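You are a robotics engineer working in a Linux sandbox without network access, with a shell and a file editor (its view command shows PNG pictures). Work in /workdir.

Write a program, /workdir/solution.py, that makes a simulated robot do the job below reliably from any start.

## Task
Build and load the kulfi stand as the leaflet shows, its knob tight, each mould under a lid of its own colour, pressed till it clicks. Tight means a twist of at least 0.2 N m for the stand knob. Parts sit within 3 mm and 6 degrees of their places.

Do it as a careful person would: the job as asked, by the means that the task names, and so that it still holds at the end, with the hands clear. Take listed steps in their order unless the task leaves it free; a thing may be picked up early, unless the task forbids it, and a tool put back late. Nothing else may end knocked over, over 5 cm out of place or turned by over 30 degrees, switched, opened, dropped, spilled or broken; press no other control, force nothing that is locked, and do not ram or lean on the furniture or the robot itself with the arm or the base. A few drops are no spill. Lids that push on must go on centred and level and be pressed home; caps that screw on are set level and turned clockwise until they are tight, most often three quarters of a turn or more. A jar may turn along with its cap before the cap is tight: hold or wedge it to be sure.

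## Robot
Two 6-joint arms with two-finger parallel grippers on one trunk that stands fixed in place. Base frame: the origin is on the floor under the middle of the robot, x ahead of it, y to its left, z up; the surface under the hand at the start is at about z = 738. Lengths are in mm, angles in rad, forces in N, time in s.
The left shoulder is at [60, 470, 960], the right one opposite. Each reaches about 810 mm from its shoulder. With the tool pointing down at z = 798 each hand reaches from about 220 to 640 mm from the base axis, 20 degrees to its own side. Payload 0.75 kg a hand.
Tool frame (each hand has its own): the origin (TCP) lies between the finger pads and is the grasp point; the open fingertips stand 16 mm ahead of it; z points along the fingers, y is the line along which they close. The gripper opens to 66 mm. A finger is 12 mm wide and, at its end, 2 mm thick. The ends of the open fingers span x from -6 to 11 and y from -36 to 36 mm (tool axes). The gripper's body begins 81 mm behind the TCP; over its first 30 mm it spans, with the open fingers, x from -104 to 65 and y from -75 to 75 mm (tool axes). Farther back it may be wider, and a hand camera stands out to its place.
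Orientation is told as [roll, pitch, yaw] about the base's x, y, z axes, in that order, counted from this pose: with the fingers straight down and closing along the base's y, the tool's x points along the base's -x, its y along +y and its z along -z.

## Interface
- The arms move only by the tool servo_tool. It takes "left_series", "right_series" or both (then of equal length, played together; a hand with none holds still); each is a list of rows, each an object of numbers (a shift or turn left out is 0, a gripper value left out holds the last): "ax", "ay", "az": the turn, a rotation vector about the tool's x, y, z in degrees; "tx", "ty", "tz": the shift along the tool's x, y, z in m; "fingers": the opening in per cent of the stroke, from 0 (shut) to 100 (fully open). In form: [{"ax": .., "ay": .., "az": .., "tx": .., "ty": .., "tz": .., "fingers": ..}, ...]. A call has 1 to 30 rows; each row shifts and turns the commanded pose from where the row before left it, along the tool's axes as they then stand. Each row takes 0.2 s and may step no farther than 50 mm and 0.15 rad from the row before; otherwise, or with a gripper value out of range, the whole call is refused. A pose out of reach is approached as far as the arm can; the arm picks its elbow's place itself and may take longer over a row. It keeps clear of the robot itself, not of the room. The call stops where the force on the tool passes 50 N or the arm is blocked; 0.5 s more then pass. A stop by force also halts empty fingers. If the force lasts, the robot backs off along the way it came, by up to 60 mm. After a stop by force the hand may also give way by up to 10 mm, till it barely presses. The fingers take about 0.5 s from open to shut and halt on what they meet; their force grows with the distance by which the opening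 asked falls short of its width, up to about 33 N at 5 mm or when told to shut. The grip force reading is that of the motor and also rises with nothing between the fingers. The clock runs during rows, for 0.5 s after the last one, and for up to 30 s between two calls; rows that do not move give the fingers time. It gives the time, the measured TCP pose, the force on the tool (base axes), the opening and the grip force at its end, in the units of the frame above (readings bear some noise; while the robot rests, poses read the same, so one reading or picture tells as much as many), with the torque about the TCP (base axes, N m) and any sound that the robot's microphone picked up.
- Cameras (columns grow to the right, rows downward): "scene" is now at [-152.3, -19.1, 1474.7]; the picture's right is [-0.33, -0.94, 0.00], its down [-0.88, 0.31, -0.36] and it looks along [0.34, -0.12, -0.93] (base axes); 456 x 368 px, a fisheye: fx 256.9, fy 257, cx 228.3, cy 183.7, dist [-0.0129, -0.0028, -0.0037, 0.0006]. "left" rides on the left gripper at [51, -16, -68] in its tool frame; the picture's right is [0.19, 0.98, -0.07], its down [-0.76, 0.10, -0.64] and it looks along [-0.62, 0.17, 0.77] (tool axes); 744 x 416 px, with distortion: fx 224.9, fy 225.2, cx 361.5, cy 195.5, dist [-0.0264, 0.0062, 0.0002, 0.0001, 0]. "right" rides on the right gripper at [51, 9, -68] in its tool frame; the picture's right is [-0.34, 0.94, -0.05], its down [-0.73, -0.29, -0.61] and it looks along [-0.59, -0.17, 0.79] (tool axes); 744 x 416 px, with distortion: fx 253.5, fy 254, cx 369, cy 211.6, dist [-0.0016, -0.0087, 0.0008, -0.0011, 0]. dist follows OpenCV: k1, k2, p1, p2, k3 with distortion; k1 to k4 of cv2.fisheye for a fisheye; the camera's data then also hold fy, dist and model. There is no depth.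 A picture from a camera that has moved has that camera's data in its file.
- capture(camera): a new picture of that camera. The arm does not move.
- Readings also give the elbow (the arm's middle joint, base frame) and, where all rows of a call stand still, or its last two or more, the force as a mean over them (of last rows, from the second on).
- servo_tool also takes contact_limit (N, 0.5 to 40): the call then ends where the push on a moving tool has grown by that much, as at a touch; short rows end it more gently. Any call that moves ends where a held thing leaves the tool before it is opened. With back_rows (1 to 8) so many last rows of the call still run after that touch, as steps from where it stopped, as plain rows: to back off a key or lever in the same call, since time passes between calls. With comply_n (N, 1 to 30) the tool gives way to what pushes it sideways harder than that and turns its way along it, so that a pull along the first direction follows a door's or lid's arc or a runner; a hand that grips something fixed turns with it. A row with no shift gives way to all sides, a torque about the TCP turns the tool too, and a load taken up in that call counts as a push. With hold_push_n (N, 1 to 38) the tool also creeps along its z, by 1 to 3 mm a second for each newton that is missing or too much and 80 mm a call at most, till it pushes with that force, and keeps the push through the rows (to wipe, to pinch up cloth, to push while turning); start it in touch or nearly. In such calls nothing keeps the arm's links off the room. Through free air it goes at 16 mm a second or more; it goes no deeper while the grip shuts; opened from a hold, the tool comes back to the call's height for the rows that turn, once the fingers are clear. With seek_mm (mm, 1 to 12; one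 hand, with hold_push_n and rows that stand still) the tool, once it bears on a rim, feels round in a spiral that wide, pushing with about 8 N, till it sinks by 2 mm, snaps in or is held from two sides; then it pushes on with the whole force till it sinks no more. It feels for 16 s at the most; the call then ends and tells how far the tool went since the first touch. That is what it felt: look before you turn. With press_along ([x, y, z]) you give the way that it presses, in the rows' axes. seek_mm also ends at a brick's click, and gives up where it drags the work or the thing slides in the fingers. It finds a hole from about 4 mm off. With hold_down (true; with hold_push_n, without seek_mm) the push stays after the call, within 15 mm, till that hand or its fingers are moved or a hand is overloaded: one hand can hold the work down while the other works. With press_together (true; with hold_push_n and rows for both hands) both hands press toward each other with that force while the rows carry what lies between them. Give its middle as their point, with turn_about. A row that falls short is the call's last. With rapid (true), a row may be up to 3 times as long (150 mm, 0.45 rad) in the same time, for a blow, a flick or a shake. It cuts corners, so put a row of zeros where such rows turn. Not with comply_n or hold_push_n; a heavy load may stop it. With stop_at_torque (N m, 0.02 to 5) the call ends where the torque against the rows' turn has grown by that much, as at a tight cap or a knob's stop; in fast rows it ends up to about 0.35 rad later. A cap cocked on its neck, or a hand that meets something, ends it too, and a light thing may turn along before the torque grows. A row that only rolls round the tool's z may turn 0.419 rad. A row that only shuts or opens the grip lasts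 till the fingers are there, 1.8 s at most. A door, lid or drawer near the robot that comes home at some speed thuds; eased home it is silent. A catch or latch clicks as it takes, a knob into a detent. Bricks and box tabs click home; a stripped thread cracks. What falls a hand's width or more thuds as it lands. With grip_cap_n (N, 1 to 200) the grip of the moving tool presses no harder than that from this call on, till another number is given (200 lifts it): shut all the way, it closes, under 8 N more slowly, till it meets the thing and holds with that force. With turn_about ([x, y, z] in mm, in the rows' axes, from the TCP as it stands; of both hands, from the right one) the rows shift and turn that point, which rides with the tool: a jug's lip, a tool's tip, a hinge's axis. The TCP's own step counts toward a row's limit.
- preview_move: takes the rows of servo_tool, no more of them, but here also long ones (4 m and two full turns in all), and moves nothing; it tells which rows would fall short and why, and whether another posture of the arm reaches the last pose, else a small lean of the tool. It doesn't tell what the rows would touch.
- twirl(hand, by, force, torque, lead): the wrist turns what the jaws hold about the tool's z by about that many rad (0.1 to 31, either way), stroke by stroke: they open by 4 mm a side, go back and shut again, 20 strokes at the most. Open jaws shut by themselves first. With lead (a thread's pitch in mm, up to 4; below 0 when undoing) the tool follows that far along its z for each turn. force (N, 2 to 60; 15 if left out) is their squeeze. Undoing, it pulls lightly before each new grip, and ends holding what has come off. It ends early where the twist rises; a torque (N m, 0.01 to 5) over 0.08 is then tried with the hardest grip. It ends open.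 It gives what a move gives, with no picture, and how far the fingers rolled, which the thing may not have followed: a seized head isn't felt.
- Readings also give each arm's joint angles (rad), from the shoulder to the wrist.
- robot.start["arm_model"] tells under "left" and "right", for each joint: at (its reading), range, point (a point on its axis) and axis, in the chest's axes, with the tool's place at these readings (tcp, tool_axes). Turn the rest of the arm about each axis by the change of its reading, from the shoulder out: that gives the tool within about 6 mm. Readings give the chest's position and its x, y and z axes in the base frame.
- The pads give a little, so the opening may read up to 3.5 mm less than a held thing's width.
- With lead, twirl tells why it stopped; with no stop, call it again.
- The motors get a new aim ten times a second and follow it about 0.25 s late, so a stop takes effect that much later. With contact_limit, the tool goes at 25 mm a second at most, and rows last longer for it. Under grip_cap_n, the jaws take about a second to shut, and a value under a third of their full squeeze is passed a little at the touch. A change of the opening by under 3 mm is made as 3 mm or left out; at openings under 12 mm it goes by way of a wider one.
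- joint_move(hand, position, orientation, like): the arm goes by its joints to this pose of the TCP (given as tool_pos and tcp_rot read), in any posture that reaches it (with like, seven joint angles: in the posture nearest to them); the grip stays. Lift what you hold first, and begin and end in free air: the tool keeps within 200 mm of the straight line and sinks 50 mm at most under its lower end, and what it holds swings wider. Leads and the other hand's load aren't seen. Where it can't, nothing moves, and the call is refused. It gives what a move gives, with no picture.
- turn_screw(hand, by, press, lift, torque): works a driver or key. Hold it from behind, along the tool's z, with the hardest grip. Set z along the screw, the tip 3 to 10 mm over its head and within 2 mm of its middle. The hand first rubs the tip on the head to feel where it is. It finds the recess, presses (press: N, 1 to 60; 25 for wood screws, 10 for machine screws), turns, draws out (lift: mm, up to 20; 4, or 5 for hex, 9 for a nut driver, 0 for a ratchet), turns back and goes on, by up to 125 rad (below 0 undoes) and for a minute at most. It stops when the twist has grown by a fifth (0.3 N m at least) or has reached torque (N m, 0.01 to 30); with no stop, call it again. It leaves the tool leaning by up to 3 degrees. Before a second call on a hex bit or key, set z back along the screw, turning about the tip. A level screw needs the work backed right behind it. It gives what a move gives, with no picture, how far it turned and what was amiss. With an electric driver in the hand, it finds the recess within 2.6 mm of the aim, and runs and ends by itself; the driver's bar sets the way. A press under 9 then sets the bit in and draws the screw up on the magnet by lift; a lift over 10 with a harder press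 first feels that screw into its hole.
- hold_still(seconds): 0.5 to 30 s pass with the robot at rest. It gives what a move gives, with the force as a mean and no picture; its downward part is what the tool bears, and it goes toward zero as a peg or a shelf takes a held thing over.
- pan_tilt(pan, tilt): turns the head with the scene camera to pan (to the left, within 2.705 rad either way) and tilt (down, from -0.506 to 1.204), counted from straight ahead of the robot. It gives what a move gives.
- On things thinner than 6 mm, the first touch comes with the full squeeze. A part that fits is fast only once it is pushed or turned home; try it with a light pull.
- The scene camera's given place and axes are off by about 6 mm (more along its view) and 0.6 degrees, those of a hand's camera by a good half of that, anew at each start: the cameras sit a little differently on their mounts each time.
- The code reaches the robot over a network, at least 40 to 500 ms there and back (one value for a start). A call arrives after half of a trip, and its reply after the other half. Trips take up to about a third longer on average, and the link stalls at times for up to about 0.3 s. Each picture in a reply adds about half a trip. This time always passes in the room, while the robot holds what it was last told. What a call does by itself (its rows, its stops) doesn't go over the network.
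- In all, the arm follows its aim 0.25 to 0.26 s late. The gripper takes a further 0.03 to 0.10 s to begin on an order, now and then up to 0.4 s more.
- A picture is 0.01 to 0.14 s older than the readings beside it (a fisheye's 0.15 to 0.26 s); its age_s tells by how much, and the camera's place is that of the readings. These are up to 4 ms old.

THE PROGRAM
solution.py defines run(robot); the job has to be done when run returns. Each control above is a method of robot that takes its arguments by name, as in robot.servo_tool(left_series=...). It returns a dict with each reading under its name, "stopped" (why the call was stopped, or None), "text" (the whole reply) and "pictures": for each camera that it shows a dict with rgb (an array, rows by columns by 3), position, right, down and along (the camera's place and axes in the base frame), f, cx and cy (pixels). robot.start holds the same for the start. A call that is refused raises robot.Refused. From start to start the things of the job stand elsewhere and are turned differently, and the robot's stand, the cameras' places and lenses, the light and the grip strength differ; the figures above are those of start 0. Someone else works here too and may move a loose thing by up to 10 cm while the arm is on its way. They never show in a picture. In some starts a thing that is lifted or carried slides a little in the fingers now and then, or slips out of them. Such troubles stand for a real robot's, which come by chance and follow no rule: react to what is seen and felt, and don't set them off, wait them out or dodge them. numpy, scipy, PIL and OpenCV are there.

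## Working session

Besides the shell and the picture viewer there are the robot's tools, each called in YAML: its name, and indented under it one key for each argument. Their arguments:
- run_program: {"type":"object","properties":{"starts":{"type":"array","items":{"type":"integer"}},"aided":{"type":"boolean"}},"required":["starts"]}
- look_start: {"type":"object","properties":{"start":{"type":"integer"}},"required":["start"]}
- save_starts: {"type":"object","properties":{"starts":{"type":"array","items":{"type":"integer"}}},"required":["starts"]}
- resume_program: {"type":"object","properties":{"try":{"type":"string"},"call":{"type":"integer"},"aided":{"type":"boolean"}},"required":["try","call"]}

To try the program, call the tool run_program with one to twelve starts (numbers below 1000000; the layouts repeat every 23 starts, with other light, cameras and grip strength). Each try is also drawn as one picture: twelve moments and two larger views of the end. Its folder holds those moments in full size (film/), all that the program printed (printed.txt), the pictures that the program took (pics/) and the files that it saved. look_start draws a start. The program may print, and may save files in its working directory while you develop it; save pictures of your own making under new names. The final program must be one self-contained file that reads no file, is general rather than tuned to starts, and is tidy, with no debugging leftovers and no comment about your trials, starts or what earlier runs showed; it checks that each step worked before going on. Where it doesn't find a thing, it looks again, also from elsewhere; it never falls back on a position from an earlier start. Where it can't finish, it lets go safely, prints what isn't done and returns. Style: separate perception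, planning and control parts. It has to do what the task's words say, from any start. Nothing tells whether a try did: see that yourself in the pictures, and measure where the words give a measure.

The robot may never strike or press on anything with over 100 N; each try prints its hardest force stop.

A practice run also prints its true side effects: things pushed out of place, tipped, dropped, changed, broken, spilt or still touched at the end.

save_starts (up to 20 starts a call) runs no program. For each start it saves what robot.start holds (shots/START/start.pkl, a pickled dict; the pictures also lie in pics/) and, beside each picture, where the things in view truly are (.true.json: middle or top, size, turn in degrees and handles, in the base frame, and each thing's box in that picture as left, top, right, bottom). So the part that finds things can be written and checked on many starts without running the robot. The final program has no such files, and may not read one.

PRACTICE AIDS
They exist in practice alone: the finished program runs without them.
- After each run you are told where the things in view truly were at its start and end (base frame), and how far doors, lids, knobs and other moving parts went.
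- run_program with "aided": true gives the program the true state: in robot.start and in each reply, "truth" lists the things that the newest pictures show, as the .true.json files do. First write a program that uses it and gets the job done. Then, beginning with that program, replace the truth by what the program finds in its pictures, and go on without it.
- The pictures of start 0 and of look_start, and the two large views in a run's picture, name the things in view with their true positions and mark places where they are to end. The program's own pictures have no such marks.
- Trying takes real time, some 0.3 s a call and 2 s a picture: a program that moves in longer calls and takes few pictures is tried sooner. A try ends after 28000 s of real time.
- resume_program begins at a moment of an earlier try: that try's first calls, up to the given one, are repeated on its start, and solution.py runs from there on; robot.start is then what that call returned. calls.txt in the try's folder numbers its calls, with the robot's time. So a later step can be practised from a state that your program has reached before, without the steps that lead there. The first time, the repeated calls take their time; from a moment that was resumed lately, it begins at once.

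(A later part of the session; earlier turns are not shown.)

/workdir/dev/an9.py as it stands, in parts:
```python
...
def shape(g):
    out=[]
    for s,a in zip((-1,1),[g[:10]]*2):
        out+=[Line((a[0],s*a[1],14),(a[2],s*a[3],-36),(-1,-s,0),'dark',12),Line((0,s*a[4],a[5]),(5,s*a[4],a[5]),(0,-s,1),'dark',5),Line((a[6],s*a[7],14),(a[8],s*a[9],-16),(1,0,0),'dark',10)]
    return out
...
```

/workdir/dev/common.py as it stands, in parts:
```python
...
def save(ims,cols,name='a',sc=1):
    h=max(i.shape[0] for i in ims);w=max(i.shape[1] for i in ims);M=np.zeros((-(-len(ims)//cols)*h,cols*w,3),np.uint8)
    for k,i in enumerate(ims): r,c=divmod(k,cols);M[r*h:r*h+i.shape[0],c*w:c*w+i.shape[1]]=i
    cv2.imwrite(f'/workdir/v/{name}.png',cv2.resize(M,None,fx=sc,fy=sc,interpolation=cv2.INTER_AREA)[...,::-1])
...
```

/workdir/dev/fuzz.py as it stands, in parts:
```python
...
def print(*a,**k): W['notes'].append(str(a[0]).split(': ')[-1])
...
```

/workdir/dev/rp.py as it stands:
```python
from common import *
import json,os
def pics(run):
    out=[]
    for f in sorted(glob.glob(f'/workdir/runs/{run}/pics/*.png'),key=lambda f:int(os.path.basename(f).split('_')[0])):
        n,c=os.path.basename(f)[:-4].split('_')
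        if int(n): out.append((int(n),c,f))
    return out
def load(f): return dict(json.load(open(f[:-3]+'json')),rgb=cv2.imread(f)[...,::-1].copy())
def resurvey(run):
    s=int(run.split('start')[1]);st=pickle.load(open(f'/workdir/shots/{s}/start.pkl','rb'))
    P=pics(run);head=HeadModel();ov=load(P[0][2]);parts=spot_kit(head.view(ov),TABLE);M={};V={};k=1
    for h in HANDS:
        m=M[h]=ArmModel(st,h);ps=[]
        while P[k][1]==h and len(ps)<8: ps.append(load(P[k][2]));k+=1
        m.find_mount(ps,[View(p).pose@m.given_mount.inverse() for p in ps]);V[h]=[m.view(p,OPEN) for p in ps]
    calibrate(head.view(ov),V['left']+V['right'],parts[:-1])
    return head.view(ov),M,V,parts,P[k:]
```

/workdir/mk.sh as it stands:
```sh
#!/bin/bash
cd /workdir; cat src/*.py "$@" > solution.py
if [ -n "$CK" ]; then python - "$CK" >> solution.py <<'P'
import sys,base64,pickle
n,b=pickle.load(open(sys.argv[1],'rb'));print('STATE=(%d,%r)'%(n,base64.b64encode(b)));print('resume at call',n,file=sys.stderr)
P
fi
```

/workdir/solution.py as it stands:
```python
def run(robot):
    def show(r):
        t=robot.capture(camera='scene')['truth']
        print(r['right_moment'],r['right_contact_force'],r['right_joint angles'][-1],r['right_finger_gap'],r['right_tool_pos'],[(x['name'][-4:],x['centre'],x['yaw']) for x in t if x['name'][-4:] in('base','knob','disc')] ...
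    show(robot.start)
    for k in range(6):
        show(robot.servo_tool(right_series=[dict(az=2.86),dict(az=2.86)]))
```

resume_program:
  try: "054_start202"
  call: 263
  aided: true

```text
start 202: the program ran to its end; ended at 646 s after 13 calls; force stops 0; side effects: kulfi knob is still touched; picture: runs/057_start202/film.png
truly, at the start (base frame, mm): kulfi stand base middle [516.0, 60.0, 793.0], turned -94.0 degrees; spacer tube middle [472.0, -169.0, 781.0], turned -170.0 degrees; mould holder disc middle [652.0, -184.0, 766.0], turned -157.0 degrees; mango kulfi mould middle [606.0, 356.0, 808.0], turned 38.0 degrees; pistachio kulfi mould middle [692.0, 423.0, 808.0], turned 51.0 degrees; rose kulfi mould middle [666.0, 265.0, 808.0], turned -99.0 degrees; mango kulfi mould middle [619.0, 434.0, 808.0], turned -134.0 degrees; pistachio kulfi mould middle [593.0, 277.0, 808.0], turned 116.0 degrees; rose kulfi mould middle [679.0, 344.0, 808.0], turned 76.0 degrees; stand knob middle [477.0, -260.0, 770.0], turned 49.0 degrees; yellow mould lid middle [528.0, 299.0, 768.0], turned 42.0 degrees; green mould lid middle [479.0, 462.0, 768.0], turned 135.0 degrees; pink mould lid middle [536.0, 380.0, 768.0], turned 115.0 degrees; yellow mould lid middle [436.0, 312.0, 768.0], turned 95.0 degrees; green mould lid middle [552.0, 450.0, 768.0], turned -153.0 degrees; pink mould lid middle [441.0, 372.0, 768.0], turned 26.0 degrees
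truly, at the end (base frame, mm): kulfi stand base middle [327.0, 7.0, 793.0], turned -77.0 degrees; mould holder disc middle [327.0, 7.0, 816.0], turned -132.0 degrees; mango kulfi mould middle [606.0, 356.0, 808.0], turned 38.0 degrees; pistachio kulfi mould middle [692.0, 423.0, 808.0], turned 51.0 degrees; rose kulfi mould middle [666.0, 265.0, 808.0], turned -99.0 degrees; mango kulfi mould middle [619.0, 434.0, 808.0], turned -134.0 degrees; pistachio kulfi mould middle [593.0, 277.0, 808.0], turned 116.0 degrees; rose kulfi mould middle [679.0, 344.0, 808.0], turned 76.0 degrees; stand knob middle [327.0, 7.0, 843.0], turned 107.0 degrees; yellow mould lid middle [528.0, 299.0, 768.0], turned 42.0 degrees; green mould lid middle [479.0, 462.0, 768.0], turned 135.0 degrees; pink mould lid middle [536.0, 380.0, 768.0], turned 115.0 degrees; yellow mould lid middle [436.0, 312.0, 768.0], turned 95.0 degrees; green mould lid middle [552.0, 450.0, 768.0], turned -153.0 degrees; pink mould lid middle [441.0, 372.0, 768.0], turned 26.0 degrees; lid board middle [616.0, -186.0, 762.0], turned -96.0 degrees
[0.19, -0.52, 0.05] [-0.8, -3.4, 10.1] -0.881 26.6 [329.7, 2.7, 865.0] [('base', [327.0, 7.0, 793.0], -77.0), ('disc', [327.0, 7.0, 816.0], -132.0), ('knob', [327.0, 7.0, 843.0], 140.0)]
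[0.17, 0.35, 0.06] [-2.2, -10.5, 6.6] -0.799 26.5 [329.0, 2.5, 865.2] [('base', [327.0, 7.0, 793.0], -77.0), ('disc', [327.0, 7.0, 816.0], -132.0), ('knob', [327.0, 7.0, 843.0], 135.0)]
[0.16, 0.6, 0.1] [2.4, -2.2, 9.3] -0.705 26.5 [328.3, 2.3, 865.1] [('base', [327.0, 7.0, 793.0], -77.0), ('disc', [327.0, 7.0, 816.0], -132.0), ('knob', [327.0, 7.0, 843.0], 129.0)]
[-0.35, 1.01, 0.08] [10.1, 14.0, 13.2] -0.604 26.5 [327.3, 2.0, 865.1] [('base', [327.0, 7.0, 793.0], -77.0), ('disc', [327.0, 7.0, 816.0], -132.0), ('knob', [327.0, 7.0, 843.0], 124.0)]
[0.27, 0.68, 0.16] [7.0, 8.1, 15.1] -0.508 26.5 [326.7, 2.1, 865.3] [('base', [327.0, 7.0, 793.0], -77.0), ('disc', [327.0, 7.0, 816.0], -132.0), ('knob', [327.0, 7.0, 843.0], 118.0)]
[0.44, 0.69, 0.12] [-6.0, -13.8, 9.6] -0.407 26.5 [325.7, 2.2, 865.2] [('base', [327.0, 7.0, 793.0], -77.0), ('disc', [327.0, 7.0, 816.0], -132.0), ('knob', [327.0, 7.0, 843.0], 113.0)]
[0.43, 0.61, 0.11] [-10.0, -22.9, 6.1] -0.304 26.4 [324.7, 2.1, 865.4] [('base', [327.0, 7.0, 793.0], -77.0), ('disc', [327.0, 7.0, 816.0], -132.0), ('knob', [327.0, 7.0, 843.0], 107.0)]
```

```bash
cd /workdir && ./mk.sh && python -c "import solution" && md5sum solution.py && cp -r src src_058
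```

```text
3c8904c675e22898fe2fa9c0f0284004  solution.py
```

run_program:
  starts: [209,210,211,212,213,230]

```text
start 209: the program ran to its end; ended at 1678 s after 783 calls; force stops 0; side effects: none; picture: runs/058_start209/film.png
truly, at the start (base frame, mm): kulfi stand base middle [514.0, 40.0, 774.0], turned 157.0 degrees; spacer tube middle [446.0, -331.0, 762.0], turned 9.0 degrees; mould holder disc middle [599.0, -227.0, 749.0], turned 105.0 degrees; pistachio kulfi mould middle [664.0, 333.0, 788.0], turned 126.0 degrees; rose kulfi mould middle [650.0, 185.0, 788.0], turned -170.0 degrees; mango kulfi mould middle [588.0, 266.0, 788.0], turned 143.0 degrees; pistachio kulfi mould middle [581.0, 192.0, 788.0], turned 154.0 degrees; rose kulfi mould middle [657.0, 259.0, 788.0], turned 178.0 degrees; mango kulfi mould middle [595.0, 339.0, 788.0], turned 14.0 degrees; stand knob middle [472.0, -234.0, 753.0], turned -162.0 degrees; green mould lid middle [440.0, 350.0, 751.0], turned -4.0 degrees; pink mould lid middle [529.0, 275.0, 751.0], turned 102.0 degrees; yellow mould lid middle [519.0, 198.0, 751.0], turned -79.0 degrees; green mould lid middle [518.0, 340.0, 751.0], turned -111.0 degrees; pink mould lid middle [452.0, 281.0, 751.0], turned 154.0 degrees; yellow mould lid middle [445.0, 212.0, 751.0], turned -89.0 degrees
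truly, at the end (base frame, mm): kulfi stand base middle [312.0, 30.0, 774.0], turned 146.0 degrees; mould holder disc middle [312.0, 30.0, 795.0], turned 102.0 degrees; pistachio kulfi mould middle [357.0, 71.0, 790.0], turned 73.0 degrees; mango kulfi mould middle [254.0, 48.0, 790.0], turned 128.0 degrees; pistachio kulfi mould middle [267.0, -12.0, 790.0], turned 116.0 degrees; rose kulfi mould middle [326.0, -30.0, 790.0], turned 111.0 degrees; mango kulfi mould middle [370.0, 10.0, 790.0], turned -24.0 degrees; stand knob middle [312.0, 30.0, 817.0], turned 40.0 degrees; green mould lid middle [267.0, -12.0, 841.0], turned -57.0 degrees; pink mould lid middle [300.0, 90.0, 841.0], turned 71.0 degrees; yellow mould lid middle [254.0, 48.0, 841.0], turned -108.0 degrees; green mould lid middle [357.0, 71.0, 841.0], turned -149.0 degrees; pink mould lid middle [326.0, -30.0, 841.0], turned 125.0 degrees; yellow mould lid middle [370.0, 10.0, 841.0], turned -112.0 degrees; mould board middle [561.0, 270.0, 751.0], turned -96.0 degrees; lid board middle [559.0, -236.0, 745.0], turned -93.0 degrees
The stand is built and loaded.

start 210: the program ran to its end; ended at 1415 s after 679 calls; force stops 0; side effects: none; picture: runs/058_start210/film.png
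truly, at the start (base frame, mm): kulfi stand base middle [590.0, 19.0, 788.0], turned 13.0 degrees; spacer tube middle [398.0, -179.0, 776.0], turned -178.0 degrees; mould holder disc middle [573.0, -322.0, 763.0], turned 119.0 degrees; mango kulfi mould middle [566.0, 262.0, 803.0], turned 69.0 degrees; rose kulfi mould middle [652.0, 203.0, 803.0], turned -67.0 degrees; pistachio kulfi mould middle [618.0, 352.0, 803.0], turned 73.0 degrees; mango kulfi mould middle [549.0, 337.0, 803.0], turned 62.0 degrees; rose kulfi mould middle [635.0, 278.0, 803.0], turned -55.0 degrees; pistachio kulfi mould middle [582.0, 188.0, 803.0], turned -171.0 degrees; stand knob middle [376.0, -300.0, 767.0], turned 16.0 degrees; yellow mould lid middle [486.0, 151.0, 764.0], turned 81.0 degrees; pink mould lid middle [494.0, 254.0, 764.0], turned -43.0 degrees; green mould lid middle [431.0, 389.0, 756.0], turned -88.0 degrees; yellow mould lid middle [394.0, 170.0, 761.0], turned -103.0 degrees; pink mould lid middle [434.0, 218.0, 764.0], turned -69.0 degrees; green mould lid middle [485.0, 326.0, 764.0], turned -88.0 degrees
truly, at the end (base frame, mm): kulfi stand base middle [322.0, 14.0, 788.0], turned 38.0 degrees; mould holder disc middle [322.0, 14.0, 810.0], turned 176.0 degrees; pistachio kulfi mould middle [385.0, 11.0, 805.0], turned 28.0 degrees; mango kulfi mould middle [288.0, -39.0, 805.0], turned 17.0 degrees; rose kulfi mould middle [350.0, -43.0, 805.0], turned -115.0 degrees; pistachio kulfi mould middle [260.0, 18.0, 805.0], turned 167.0 degrees; stand knob middle [322.0, 14.0, 833.0], turned -4.0 degrees; yellow mould lid middle [358.0, 66.0, 858.0], turned 66.0 degrees; pink mould lid middle [295.0, 71.0, 858.0], turned -72.0 degrees; green mould lid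 middle [385.0, 11.0, 858.0], turned -140.0 degrees; yellow mould lid middle [288.0, -39.0, 858.0], turned -121.0 degrees; pink mould lid middle [350.0, -43.0, 858.0], turned -129.0 degrees; green mould lid middle [260.0, 18.0, 858.0], turned -141.0 degrees; lid board middle [496.0, -285.0, 759.0], turned -97.0 degrees; mould board middle [539.0, 258.0, 765.0], turned -77.0 degrees
Fitting the yellow lid: the yellow lid is no longer where it was.
The stand is built and loaded.

start 211: the program ran to its end; ended at 1619 s after 758 calls; force stops 0; side effects: none; picture: runs/058_start211/film.png
truly, at the start (base frame, mm): kulfi stand base middle [529.0, 83.0, 785.0], turned -99.0 degrees; spacer tube middle [451.0, -129.0, 774.0], turned 123.0 degrees; mould holder disc middle [594.0, -151.0, 761.0], turned -48.0 degrees; pistachio kulfi mould middle [662.0, 438.0, 799.0], turned 5.0 degrees; rose kulfi mould middle [668.0, 294.0, 799.0], turned -89.0 degrees; mango kulfi mould middle [598.0, 363.0, 799.0], turned -79.0 degrees; pistachio kulfi mould middle [601.0, 291.0, 799.0], turned 91.0 degrees; rose kulfi mould middle [665.0, 366.0, 799.0], turned 29.0 degrees; mango kulfi mould middle [595.0, 435.0, 799.0], turned -167.0 degrees; stand knob middle [443.0, -237.0, 765.0], turned 121.0 degrees; green mould lid middle [460.0, 489.0, 759.0], turned -80.0 degrees; pink mould lid middle [528.0, 371.0, 763.0], turned 126.0 degrees; yellow mould lid middle [534.0, 294.0, 763.0], turned 174.0 degrees; green mould lid middle [524.0, 443.0, 763.0], turned -22.0 degrees; pink mould lid middle [463.0, 355.0, 763.0], turned -165.0 degrees; yellow mould lid middle [459.0, 278.0, 763.0], turned -156.0 degrees
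truly, at the end (base frame, mm): kulfi stand base middle [308.0, 26.0, 785.0], turned -79.0 degrees; mould holder disc middle [308.0, 26.0, 806.0], turned -17.0 degrees; mango kulfi mould middle [251.0, 43.0, 801.0], turned -108.0 degrees; pistachio kulfi mould middle [265.0, -15.0, 801.0], turned 47.0 degrees; rose kulfi mould middle [322.0, -31.0, 801.0], turned -53.0 degrees; mango kulfi mould middle [365.0, 9.0, 801.0], turned 136.0 degrees; stand knob middle [308.0, 26.0, 827.0], turned 37.0 degrees; green mould lid middle [265.0, -15.0, 851.0], turned -58.0 degrees; pink mould lid middle [295.0, 84.0, 851.0], turned 80.0 degrees; yellow mould lid middle [251.0, 43.0, 851.0], turned 129.0 degrees; green mould lid middle [352.0, 66.0, 851.0], turned -75.0 degrees; pink mould lid middle [322.0, -31.0, 851.0], turned 158.0 degrees; yellow mould lid middle [365.0, 9.0, 851.0], turned 174.0 degrees; mould board middle [572.0, 362.0, 763.0], turned -88.0 degrees
Fitting the knob: the knob is no longer where it was.
The stand is built and loaded.

start 212: the program ran to its end; ended at 1566 s after 760 calls; force stops 0; side effects: none; picture: runs/058_start212/film.png
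truly, at the start (base frame, mm): kulfi stand base middle [572.0, 3.0, 785.0], turned 89.0 degrees; spacer tube middle [449.0, -349.0, 774.0], turned 158.0 degrees; mould holder disc middle [585.0, -240.0, 761.0], turned -176.0 degrees; rose kulfi mould middle [623.0, 220.0, 799.0], turned -86.0 degrees; mango kulfi mould middle [554.0, 291.0, 799.0], turned -147.0 degrees; pistachio kulfi mould middle [621.0, 366.0, 799.0], turned -147.0 degrees; rose kulfi mould middle [622.0, 293.0, 799.0], turned -112.0 degrees; mango kulfi mould middle [552.0, 365.0, 799.0], turned -144.0 degrees; pistachio kulfi mould middle [555.0, 218.0, 799.0], turned 114.0 degrees; stand knob middle [430.0, -181.0, 764.0], turned -105.0 degrees; pink mould lid middle [491.0, 283.0, 762.0], turned 138.0 degrees; yellow mould lid middle [491.0, 214.0, 762.0], turned 49.0 degrees; green mould lid middle [418.0, 367.0, 762.0], turned 123.0 degrees; pink mould lid middle [426.0, 292.0, 762.0], turned 145.0 degrees; yellow mould lid middle [407.0, 145.0, 754.0], turned 99.0 degrees; green mould lid middle [479.0, 375.0, 762.0], turned 179.0 degrees
truly, at the end (base frame, mm): kulfi stand base middle [303.0, 23.0, 785.0], turned 84.0 degrees; mould holder disc middle [303.0, 23.0, 806.0], turned -111.0 degrees; pistachio kulfi mould middle [244.0, 13.0, 801.0], turned -170.0 degrees; rose kulfi mould middle [282.0, -34.0, 801.0], turned -135.0 degrees; mango kulfi mould middle [342.0, -25.0, 801.0], turned 169.0 degrees; pistachio kulfi mould middle [363.0, 32.0, 801.0], turned 83.0 degrees; stand knob middle [303.0, 23.0, 828.0], turned 2.0 degrees; pink mould lid middle [326.0, 79.0, 852.0], turned 101.0 degrees; yellow mould lid middle [266.0, 69.0, 852.0], turned 20.0 degrees; green mould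 lid middle [363.0, 32.0, 852.0], turned 85.0 degrees; pink mould lid middle [282.0, -34.0, 852.0], turned 106.0 degrees; yellow mould lid middle [342.0, -25.0, 852.0], turned 83.0 degrees; green mould lid middle [244.0, 13.0, 852.0], turned 125.0 degrees; mould board middle [529.0, 291.0, 762.0], turned -89.0 degrees; lid board middle [558.0, -258.0, 757.0], turned -82.0 degrees
The stand is built and loaded.

start 213: the program ran to its end; ended at 1625 s after 726 calls; force stops 0; side effects: none; picture: runs/058_start213/film.png
truly, at the start (base frame, mm): kulfi stand base middle [465.0, -22.0, 786.0], turned -116.0 degrees; spacer tube middle [379.0, -365.0, 775.0], turned 157.0 degrees; mould holder disc middle [508.0, -281.0, 761.0], turned 71.0 degrees; pistachio kulfi mould middle [640.0, 315.0, 801.0], turned -63.0 degrees; rose kulfi mould middle [641.0, 163.0, 801.0], turned -87.0 degrees; mango kulfi mould middle [570.0, 239.0, 801.0], turned 6.0 degrees; pistachio kulfi mould middle [570.0, 163.0, 801.0], turned 79.0 degrees; rose kulfi mould middle [641.0, 239.0, 801.0], turned -170.0 degrees; mango kulfi mould middle [569.0, 315.0, 801.0], turned 75.0 degrees; stand knob middle [378.0, -223.0, 765.0], turned -10.0 degrees; green mould lid middle [408.0, 343.0, 762.0], turned 19.0 degrees; pink mould lid middle [490.0, 228.0, 763.0], turned 137.0 degrees; yellow mould lid middle [505.0, 155.0, 763.0], turned 130.0 degrees; green mould lid middle [519.0, 359.0, 763.0], turned -157.0 degrees; pink mould lid middle [426.0, 234.0, 763.0], turned -145.0 degrees; yellow mould lid middle [422.0, 167.0, 763.0], turned 110.0 degrees
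truly, at the end (base frame, mm): kulfi stand base middle [308.0, 33.0, 786.0], turned -122.0 degrees; mould holder disc middle [308.0, 33.0, 808.0], turned 120.0 degrees; mango kulfi mould middle [245.0, 32.0, 803.0], turned -2.0 degrees; pistachio kulfi mould middle [278.0, -22.0, 803.0], turned 50.0 degrees; rose kulfi mould middle [341.0, -21.0, 803.0], turned 137.0 degrees; mango kulfi mould middle [372.0, 34.0, 803.0], turned 37.0 degrees; stand knob middle [308.0, 32.0, 831.0], turned 134.0 degrees; green mould lid middle [278.0, -22.0, 856.0], turned 169.0 degrees; pink mould lid middle [277.0, 88.0, 856.0], turned 106.0 degrees; yellow mould lid middle [245.0, 32.0, 856.0], turned 99.0 degrees; green mould lid middle [340.0, 88.0, 856.0], turned 166.0 degrees; pink mould lid middle [341.0, -21.0, 856.0], turned -177.0 degrees; yellow mould lid middle [372.0, 34.0, 856.0], turned 94.0 degrees; lid board middle [459.0, -282.0, 757.0], turned -95.0 degrees; mould board middle [544.0, 240.0, 763.0], turned -90.0 degrees
The stand is built and loaded.

start 230: the program ran to its end; ended at 1656 s after 768 calls; force stops 0; side effects: none; picture: runs/058_start230/film.png
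truly, at the start (base frame, mm): kulfi stand base middle [482.0, 10.0, 777.0], turned -87.0 degrees; spacer tube middle [664.0, -79.0, 759.0], turned -166.0 degrees; mould holder disc middle [641.0, -256.0, 754.0], turned 1.0 degrees; pistachio kulfi mould middle [613.0, 345.0, 791.0], turned 40.0 degrees; rose kulfi mould middle [631.0, 204.0, 791.0], turned -66.0 degrees; mango kulfi mould middle [556.0, 266.0, 791.0], turned -63.0 degrees; pistachio kulfi mould middle [565.0, 196.0, 791.0], turned -18.0 degrees; rose kulfi mould middle [622.0, 274.0, 791.0], turned -121.0 degrees; mango kulfi mould middle [548.0, 336.0, 791.0], turned -171.0 degrees; stand knob middle [415.0, -123.0, 750.0], turned -39.0 degrees; green mould lid middle [406.0, 421.0, 748.0], turned -169.0 degrees; pink mould lid middle [496.0, 254.0, 755.0], turned 100.0 degrees; yellow mould lid middle [503.0, 178.0, 755.0], turned 56.0 degrees; green mould lid middle [474.0, 319.0, 755.0], turned -90.0 degrees; pink mould lid middle [426.0, 256.0, 755.0], turned 102.0 degrees; yellow mould lid middle [441.0, 174.0, 755.0], turned -7.0 degrees
truly, at the end (base frame, mm): kulfi stand base middle [318.0, 9.0, 777.0], turned -51.0 degrees; mould holder disc middle [318.0, 9.0, 798.0], turned 40.0 degrees; pistachio kulfi mould middle [273.0, -28.0, 793.0], turned -13.0 degrees; mango kulfi mould middle [263.0, 30.0, 793.0], turned -108.0 degrees; rose kulfi mould middle [328.0, -48.0, 793.0], turned 164.0 degrees; mango kulfi mould middle [374.0, -12.0, 793.0], turned 150.0 degrees; stand knob middle [318.0, 9.0, 819.0], turned -56.0 degrees; green mould lid middle [273.0, -28.0, 842.0], turned 130.0 degrees; pink mould lid middle [308.0, 68.0, 842.0], turned 71.0 degrees; yellow mould lid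 middle [263.0, 30.0, 842.0], turned 27.0 degrees; green mould lid middle [364.0, 47.0, 842.0], turned -119.0 degrees; pink mould lid middle [328.0, -48.0, 842.0], turned 33.0 degrees; yellow mould lid middle [374.0, -12.0, 842.0], turned -32.0 degrees; mould board middle [532.0, 264.0, 756.0], turned -83.0 degrees; lid board middle [588.0, -255.0, 750.0], turned -81.0 degrees
The stand is built and loaded.
```

```bash
cd /workdir; python - <<'P'
import cv2,glob,numpy as np
ims=[]
for s in (209,210,211,212,213,230):
    im=cv2.imread(sorted(glob.glob(f'runs/058_start{s}/film/*.png'))[-1]);h,w=im.shape[:2]
    c=im[int(.26*h):int(.78*h),int(.27*w):int(.75*w)];c=cv2.resize(c,(560,490),interpolation=cv2.INTER_CUBIC);cv2.putText(c,str(s),(5,20),0,.7,(0,0,255),2);ims.append(c)
cv2.imwrite('v/a.png',np.vstack([np.hstack(ims[:3]),np.hstack(ims[3:])]))
P
```

```text
(no output)
```

View /workdir/v/a.png

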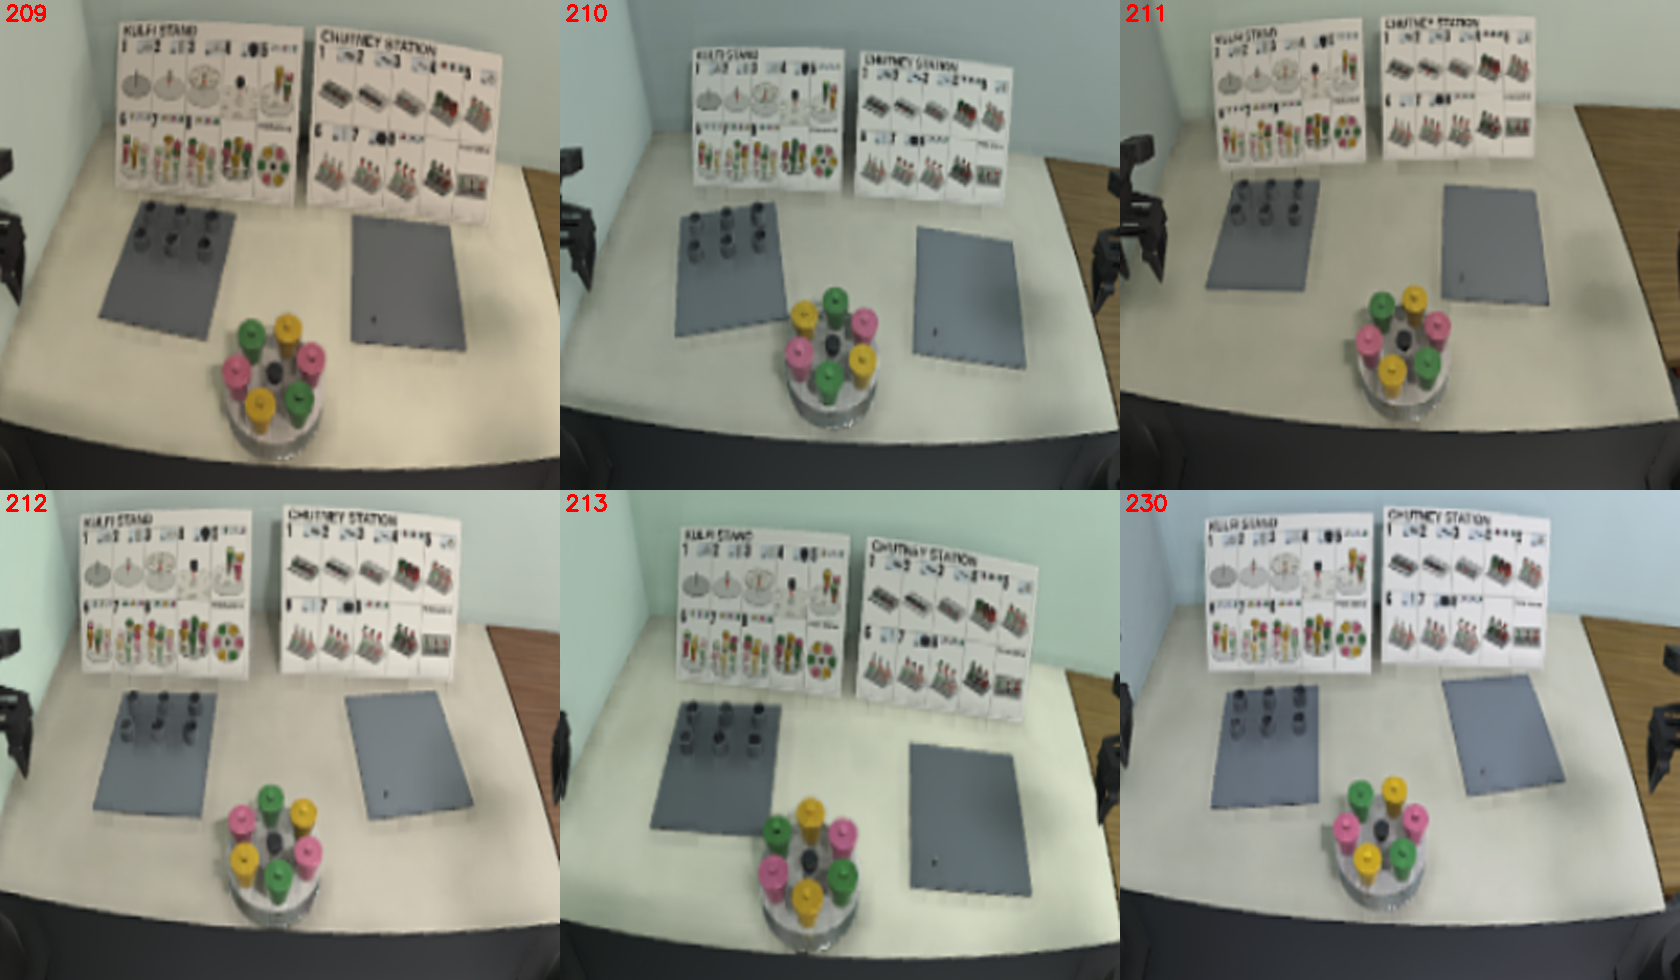

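run_program:
  starts: [214,217,218,219,220,222]

```text
start 214: the program ran to its end; ended at 1451 s after 719 calls; force stops 0; side effects: none; picture: runs/059_start214/film.png
truly, at the start (base frame, mm): kulfi stand base middle [547.0, 27.0, 783.0], turned -102.0 degrees; spacer tube middle [615.0, -140.0, 771.0], turned -123.0 degrees; mould holder disc middle [611.0, -300.0, 757.0], turned 103.0 degrees; pistachio kulfi mould middle [690.0, 375.0, 799.0], turned -136.0 degrees; mango kulfi mould middle [606.0, 304.0, 799.0], turned 103.0 degrees; rose kulfi mould middle [671.0, 216.0, 799.0], turned 68.0 degrees; pistachio kulfi mould middle [597.0, 225.0, 799.0], turned -127.0 degrees; mango kulfi mould middle [615.0, 384.0, 799.0], turned -131.0 degrees; rose kulfi mould middle [680.0, 296.0, 799.0], turned -158.0 degrees; stand knob middle [429.0, -335.0, 761.0], turned 24.0 degrees; green mould lid middle [442.0, 418.0, 759.0], turned 39.0 degrees; yellow mould lid middle [527.0, 237.0, 759.0], turned -83.0 degrees; pink mould lid middle [523.0, 302.0, 759.0], turned -155.0 degrees; green mould lid middle [533.0, 390.0, 759.0], turned -86.0 degrees; yellow mould lid middle [442.0, 242.0, 759.0], turned 160.0 degrees; pink mould lid middle [457.0, 310.0, 759.0], turned 52.0 degrees
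truly, at the end (base frame, mm): kulfi stand base middle [324.0, 26.0, 783.0], turned -102.0 degrees; mould holder disc middle [324.0, 26.0, 807.0], turned 131.0 degrees; mango kulfi mould middle [281.0, 76.0, 801.0], turned 58.0 degrees; rose kulfi mould middle [259.0, 14.0, 801.0], turned -13.0 degrees; pistachio kulfi mould middle [302.0, -37.0, 801.0], turned -164.0 degrees; mango kulfi mould middle [368.0, -24.0, 801.0], turned 175.0 degrees; rose kulfi mould middle [390.0, 38.0, 801.0], turned 137.0 degrees; stand knob middle [324.0, 26.0, 830.0], turned 11.0 degrees; green mould lid middle [302.0, -37.0, 857.0], turned -21.0 degrees; yellow mould lid middle [281.0, 76.0, 857.0], turned -113.0 degrees; pink mould lid middle [259.0, 14.0, 857.0], turned 159.0 degrees; green mould lid middle [347.0, 88.0, 857.0], turned -131.0 degrees; yellow mould lid middle [368.0, -24.0, 857.0], turned 129.0 degrees; pink mould lid middle [390.0, 38.0, 857.0], turned 22.0 degrees; lid board middle [550.0, -253.0, 752.0], turned -77.0 degrees; mould board middle [579.0, 308.0, 759.0], turned -97.0 degrees
The stand is built and loaded.

start 217: the program ran to its end; ended at 1592 s after 698 calls; force stops 0; side effects: none; picture: runs/059_start217/film.png
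truly, at the start (base frame, mm): kulfi stand base middle [514.0, 14.0, 790.0], turned -90.0 degrees; spacer tube middle [454.0, -347.0, 778.0], turned 70.0 degrees; mould holder disc middle [562.0, -268.0, 764.0], turned 121.0 degrees; pistachio kulfi mould middle [649.0, 349.0, 805.0], turned -56.0 degrees; mango kulfi mould middle [577.0, 272.0, 805.0], turned -137.0 degrees; rose kulfi mould middle [649.0, 195.0, 805.0], turned 140.0 degrees; pistachio kulfi mould middle [577.0, 195.0, 805.0], turned -126.0 degrees; mango kulfi mould middle [577.0, 349.0, 805.0], turned 14.0 degrees; rose kulfi mould middle [649.0, 272.0, 805.0], turned -152.0 degrees; stand knob middle [380.0, -233.0, 768.0], turned -68.0 degrees; green mould lid middle [439.0, 368.0, 766.0], turned -75.0 degrees; yellow mould lid middle [477.0, 168.0, 766.0], turned -112.0 degrees; pink mould lid middle [517.0, 277.0, 766.0], turned -139.0 degrees; green mould lid middle [510.0, 339.0, 766.0], turned -17.0 degrees; yellow mould lid middle [396.0, 209.0, 763.0], turned 109.0 degrees; pink mould lid middle [438.0, 279.0, 766.0], turned -103.0 degrees
truly, at the end (base frame, mm): kulfi stand base middle [321.0, 21.0, 790.0], turned -85.0 degrees; mould holder disc middle [321.0, 22.0, 812.0], turned 169.0 degrees; pistachio kulfi mould middle [363.0, 71.0, 807.0], turned -92.0 degrees; mango kulfi mould middle [301.0, 82.0, 807.0], turned 55.0 degrees; rose kulfi mould middle [259.0, 34.0, 807.0], turned 51.0 degrees; pistachio kulfi mould middle [280.0, -27.0, 807.0], turned -162.0 degrees; mango kulfi mould middle [343.0, -38.0, 807.0], turned -53.0 degrees; rose kulfi mould middle [384.0, 11.0, 807.0], turned 171.0 degrees; stand knob middle [321.0, 21.0, 835.0], turned -34.0 degrees; green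 mould lid middle [280.0, -27.0, 861.0], turned -128.0 degrees; yellow mould lid middle [301.0, 82.0, 861.0], turned -135.0 degrees; pink mould lid middle [259.0, 34.0, 861.0], turned 176.0 degrees; green mould lid middle [363.0, 71.0, 861.0], turned -54.0 degrees; yellow mould lid middle [343.0, -38.0, 861.0], turned -153.0 degrees; pink mould lid middle [384.0, 11.0, 861.0], turned -133.0 degrees; lid board middle [512.0, -262.0, 760.0], turned -80.0 degrees
The stand is built and loaded.

start 218: the program ran to its end; ended at 1260 s after 538 calls; force stops 0; side effects: none; picture: runs/059_start218/film.png
truly, at the start (base frame, mm): kulfi stand base middle [423.0, 17.0, 772.0], turned -24.0 degrees; spacer tube middle [445.0, -284.0, 761.0], turned 36.0 degrees; mould holder disc middle [577.0, -292.0, 747.0], turned -136.0 degrees; mango kulfi mould middle [619.0, 242.0, 787.0], turned 120.0 degrees; rose kulfi mould middle [691.0, 168.0, 787.0], turned 151.0 degrees; pistachio kulfi mould middle [687.0, 319.0, 787.0], turned 36.0 degrees; mango kulfi mould middle [617.0, 317.0, 787.0], turned -82.0 degrees; rose kulfi mould middle [689.0, 244.0, 787.0], turned -117.0 degrees; pistachio kulfi mould middle [620.0, 166.0, 787.0], turned -17.0 degrees; stand knob middle [394.0, -302.0, 751.0], turned 0.0 degrees; yellow mould lid middle [560.0, 154.0, 749.0], turned 75.0 degrees; pink mould lid middle [543.0, 226.0, 749.0], turned -152.0 degrees; green mould lid middle [456.0, 348.0, 747.0], turned -126.0 degrees; yellow mould lid middle [483.0, 155.0, 749.0], turned -96.0 degrees; pink mould lid middle [438.0, 259.0, 746.0], turned -45.0 degrees; green mould lid middle [550.0, 324.0, 749.0], turned 94.0 degrees
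truly, at the end (base frame, mm): kulfi stand base middle [318.0, 16.0, 772.0], turned -9.0 degrees; mould holder disc middle [318.0, 16.0, 794.0], turned -84.0 degrees; mango kulfi mould middle [618.0, 242.0, 787.0], turned 120.0 degrees; rose kulfi mould middle [734.0, 193.0, 767.0], turned 106.0 degrees; pistachio kulfi mould middle [261.0, 42.0, 789.0], turned 19.0 degrees; mango kulfi mould middle [267.0, -20.0, 789.0], turned -135.0 degrees; rose kulfi mould middle [324.0, -48.0, 789.0], turned -113.0 degrees; pistachio kulfi mould middle [376.0, -10.0, 789.0], turned -39.0 degrees; stand knob middle [318.0, 16.0, 817.0], turned -49.0 degrees; yellow mould lid middle [559.0, 155.0, 749.0], turned 75.0 degrees; pink mould lid middle [542.0, 227.0, 749.0], turned -152.0 degrees; green mould lid middle [455.0, 348.0, 747.0], turned -126.0 degrees; yellow mould lid middle [481.0, 155.0, 749.0], turned -96.0 degrees; pink mould lid middle [437.0, 259.0, 746.0], turned -44.0 degrees; green mould lid middle [549.0, 325.0, 749.0], turned 94.0 degrees; lid board middle [531.0, -280.0, 743.0], turned -99.0 degrees
Fitting the pink mould: stopped in row 9 (left hand): the held thing left the tool; the commanded pose is now the measured one.
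Fitting the pink mould: the pink mould cannot be reached.
Fitting the pink mould: the pink mould cannot be reached.
Fitting the pink mould: the pink mould cannot be reached.
Fitting the pink mould: the pink mould cannot be reached.
Fitting the pink mould: the pink mould cannot be reached.
Fitting the pink mould: the pink mould cannot be reached.
Fitting the pink mould: the pink mould cannot be reached.
Fitting the pink mould: the pink mould cannot be reached.
Fitting the pink mould: the pink mould cannot be reached.
Stopped because the pink mould could not be fitted. Not fitted: yellow mould, pink mould, yellow lid, yellow lid, pink lid, pink lid, green lid, green lid.

start 219: the program ran to its end; ended at 1443 s after 721 calls; force stops 0; side effects: none; picture: runs/059_start219/film.png
truly, at the start (base frame, mm): kulfi stand base middle [480.0, 103.0, 793.0], turned -61.0 degrees; spacer tube middle [458.0, -117.0, 780.0], turned 38.0 degrees; mould holder disc middle [628.0, -136.0, 766.0], turned 5.0 degrees; pistachio kulfi mould middle [635.0, 444.0, 808.0], turned 114.0 degrees; rose kulfi mould middle [621.0, 284.0, 808.0], turned -41.0 degrees; mango kulfi mould middle [553.0, 370.0, 808.0], turned 95.0 degrees; pistachio kulfi mould middle [547.0, 291.0, 808.0], turned -34.0 degrees; rose kulfi mould middle [628.0, 364.0, 808.0], turned 58.0 degrees; mango kulfi mould middle [560.0, 450.0, 808.0], turned 129.0 degrees; stand knob middle [441.0, -177.0, 770.0], turned -148.0 degrees; green mould lid middle [408.0, 513.0, 765.0], turned -2.0 degrees; pink mould lid middle [487.0, 378.0, 768.0], turned -51.0 degrees; yellow mould lid middle [470.0, 309.0, 768.0], turned 147.0 degrees; green mould lid middle [496.0, 446.0, 768.0], turned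 -103.0 degrees; pink mould lid middle [412.0, 369.0, 768.0], turned -75.0 degrees; yellow mould lid middle [400.0, 293.0, 768.0], turned -168.0 degrees
truly, at the end (base frame, mm): kulfi stand base middle [316.0, 12.0, 793.0], turned -59.0 degrees; mould holder disc middle [317.0, 13.0, 816.0], turned 34.0 degrees; pistachio kulfi mould middle [372.0, 50.0, 810.0], turned 59.0 degrees; rose kulfi mould middle [313.0, 79.0, 810.0], turned -77.0 degrees; mango kulfi mould middle [257.0, 41.0, 810.0], turned 39.0 degrees; pistachio kulfi mould middle [262.0, -25.0, 810.0], turned -86.0 degrees; rose kulfi mould middle [322.0, -54.0, 810.0], turned 5.0 degrees; mango kulfi mould middle [377.0, -16.0, 810.0], turned 76.0 degrees; stand knob middle [316.0, 12.0, 839.0], turned -118.0 degrees; green mould lid middle [262.0, -25.0, 866.0], turned -90.0 degrees; pink mould lid middle [313.0, 79.0, 866.0], turned -89.0 degrees; yellow mould lid middle [257.0, 41.0, 866.0], turned 102.0 degrees; green mould lid middle [372.0, 50.0, 866.0], turned -156.0 degrees; pink mould lid middle [322.0, -54.0, 866.0], turned -173.0 degrees; yellow mould lid middle [377.0, -16.0, 866.0], turned 124.0 degrees; mould board middle [527.0, 373.0, 768.0], turned -95.0 degrees
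The stand is built and loaded.

start 220: the program ran to its end; ended at 1669 s after 747 calls; force stops 0; side effects: none; picture: runs/059_start220/film.png
truly, at the start (base frame, mm): kulfi stand base middle [479.0, 14.0, 790.0], turned -87.0 degrees; spacer tube middle [443.0, -228.0, 779.0], turned -97.0 degrees; mould holder disc middle [575.0, -335.0, 766.0], turned -40.0 degrees; rose kulfi mould middle [628.0, 163.0, 805.0], turned -127.0 degrees; mango kulfi mould middle [581.0, 252.0, 805.0], turned 2.0 degrees; pistachio kulfi mould middle [667.0, 305.0, 805.0], turned 25.0 degrees; rose kulfi mould middle [647.0, 234.0, 805.0], turned -58.0 degrees; mango kulfi mould middle [601.0, 323.0, 805.0], turned -138.0 degrees; pistachio kulfi mould middle [562.0, 181.0, 805.0], turned 23.0 degrees; stand knob middle [393.0, -307.0, 770.0], turned 172.0 degrees; pink mould lid middle [522.0, 278.0, 768.0], turned 48.0 degrees; yellow mould lid middle [496.0, 212.0, 768.0], turned -139.0 degrees; green mould lid middle [428.0, 392.0, 760.0], turned 53.0 degrees; pink mould lid middle [459.0, 289.0, 768.0], turned 110.0 degrees; yellow mould lid middle [436.0, 222.0, 768.0], turned 120.0 degrees; green mould lid middle [543.0, 343.0, 768.0], turned -29.0 degrees
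truly, at the end (base frame, mm): kulfi stand base middle [313.0, 14.0, 790.0], turned -68.0 degrees; mould holder disc middle [313.0, 15.0, 812.0], turned 18.0 degrees; rose kulfi mould middle [327.0, 74.0, 807.0], turned -110.0 degrees; mango kulfi mould middle [269.0, 55.0, 807.0], turned -35.0 degrees; pistachio kulfi mould middle [256.0, -5.0, 807.0], turned -5.0 degrees; rose kulfi mould middle [301.0, -45.0, 807.0], turned -86.0 degrees; mango kulfi mould middle [359.0, -26.0, 807.0], turned 178.0 degrees; pistachio kulfi mould middle [372.0, 34.0, 807.0], turned 0.0 degrees; stand knob middle [313.0, 14.0, 833.0], turned 52.0 degrees; pink mould lid middle [327.0, 74.0, 858.0], turned 18.0 degrees; yellow mould lid middle [269.0, 55.0, 858.0], turned -170.0 degrees; green mould lid middle [372.0, 34.0, 858.0], turned 15.0 degrees; pink mould lid middle [301.0, -45.0, 858.0], turned 72.0 degrees; yellow mould lid middle [359.0, -26.0, 858.0], turned 90.0 degrees; green mould lid middle [256.0, -5.0, 858.0], turned -82.0 degrees; lid board middle [488.0, -273.0, 762.0], turned -65.0 degrees
Fitting the pink lid: it does not show on its seat.
The stand is built and loaded.

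start 222: the program ran to its end; ended at 2139 s after 909 calls; force stops 0; side effects: none; picture: runs/059_start222/film.png
truly, at the start (base frame, mm): kulfi stand base middle [485.0, 25.0, 777.0], turned -88.0 degrees; spacer tube middle [518.0, -145.0, 766.0], turned -25.0 degrees; mould holder disc middle [640.0, -249.0, 753.0], turned 11.0 degrees; pistachio kulfi mould middle [660.0, 392.0, 790.0], turned 35.0 degrees; mango kulfi mould middle [606.0, 312.0, 790.0], turned 166.0 degrees; rose kulfi mould middle [682.0, 253.0, 790.0], turned 137.0 degrees; pistachio kulfi mould middle [617.0, 243.0, 790.0], turned 43.0 degrees; mango kulfi mould middle [595.0, 382.0, 790.0], turned 135.0 degrees; rose kulfi mould middle [671.0, 323.0, 790.0], turned -8.0 degrees; stand knob middle [490.0, -189.0, 757.0], turned -1.0 degrees; green mould lid middle [438.0, 395.0, 752.0], turned 88.0 degrees; yellow mould lid middle [552.0, 240.0, 755.0], turned -108.0 degrees; pink mould lid middle [543.0, 309.0, 755.0], turned -159.0 degrees; green mould lid middle [529.0, 365.0, 755.0], turned -168.0 degrees; yellow mould lid middle [496.0, 230.0, 755.0], turned -167.0 degrees; pink mould lid middle [476.0, 289.0, 755.0], turned -21.0 degrees
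truly, at the end (base frame, mm): kulfi stand base middle [306.0, 18.0, 777.0], turned -80.0 degrees; mould holder disc middle [306.0, 19.0, 797.0], turned 35.0 degrees; rose kulfi mould middle [254.0, 42.0, 792.0], turned 131.0 degrees; pistachio kulfi mould middle [260.0, -16.0, 792.0], turned -2.0 degrees; mango kulfi mould middle [313.0, -39.0, 792.0], turned 45.0 degrees; rose kulfi mould middle [359.0, -6.0, 792.0], turned -53.0 degrees; stand knob middle [306.0, 18.0, 818.0], turned 163.0 degrees; green mould lid middle [260.0, -16.0, 841.0], turned 14.0 degrees; yellow mould lid middle [302.0, 76.0, 841.0], turned -144.0 degrees; pink mould lid middle [254.0, 42.0, 841.0], turned 156.0 degrees; green mould lid middle [354.0, 53.0, 841.0], turned 160.0 degrees; yellow mould lid middle [313.0, -39.0, 841.0], turned 155.0 degrees; pink mould lid middle [359.0, -6.0, 841.0], turned -57.0 degrees; mould board middle [582.0, 309.0, 755.0], turned -81.0 degrees
Fitting the disc: the disc did not enter its seat.
Fitting the green lid: the green lid is no longer where it was.
The stand is built and loaded.
```

```bash
cd /workdir; awk 'NR>=335 && NR<=385 {printf "%s:%s%s ", $1,$2,($4=="servo_tool"?"":"("substr($4,1,3)")")}' runs/059_start218/calls.txt; cd dev; python - <<'P'
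from rp import *
P=pics('059_start218');caps=[int(l.split()[0]) for l in open('/workdir/runs/059_start218/calls.txt') if 'capture' in l]
sel=[(c,p[2]) for c,p in zip(caps,P) if 335<c<395];print([(c,os.path.basename(f)) for c,f in sel])
ims=[]
for c,f in sel[:12]:
    im=cv2.imread(f)[...,::-1].copy();cv2.putText(im,str(c),(5,25),0,.9,(255,0,0),2);ims.append(im)
save(ims,3,'a',.7)
P
```

```text
335:732.7 336:735.6 337:737.8 338:740.1 339:742.2 340:744.5 341:745.9 342:747.2 343:748.6 344:751.5 345:752.8 346:753.0(cap) 347:759.6 348:760.8(joi) 349:760.9(cap) 350:766.3 351:767.2(joi) 352:767.3(cap) 353:771.1 354:771.9(joi) 355:772.1(cap) 356:774.5 357:777.4 358:780.2 359:782.9 360:784.4 361:791.1 362:792.8 363:793.7(joi) 364:793.8(cap) 365:796.6 366:798.8 367:801.1 368:803.4 369:805.6 370:807.3 371:808.6 372:810.9 373:813.7 374:815.2 375:815.4(cap) 376:821.7 377:822.5(joi) 378:822.7(cap) 379:828.5 380:829.4(joi) 381:829.5(cap) 382:833.7 383:834.6(joi) 384:834.8(cap) 385:837.4 [(346, '394_left.png'), (349, '397_left.png'), (352, '400_left.png'), (355, '404_left.png'), (364, '413_left.png'), (375, '425_left.png'), (378, '428_left.png'), (381, '431_left.png'), (384, '434_left.png'), (392, '442_left.png')]
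```

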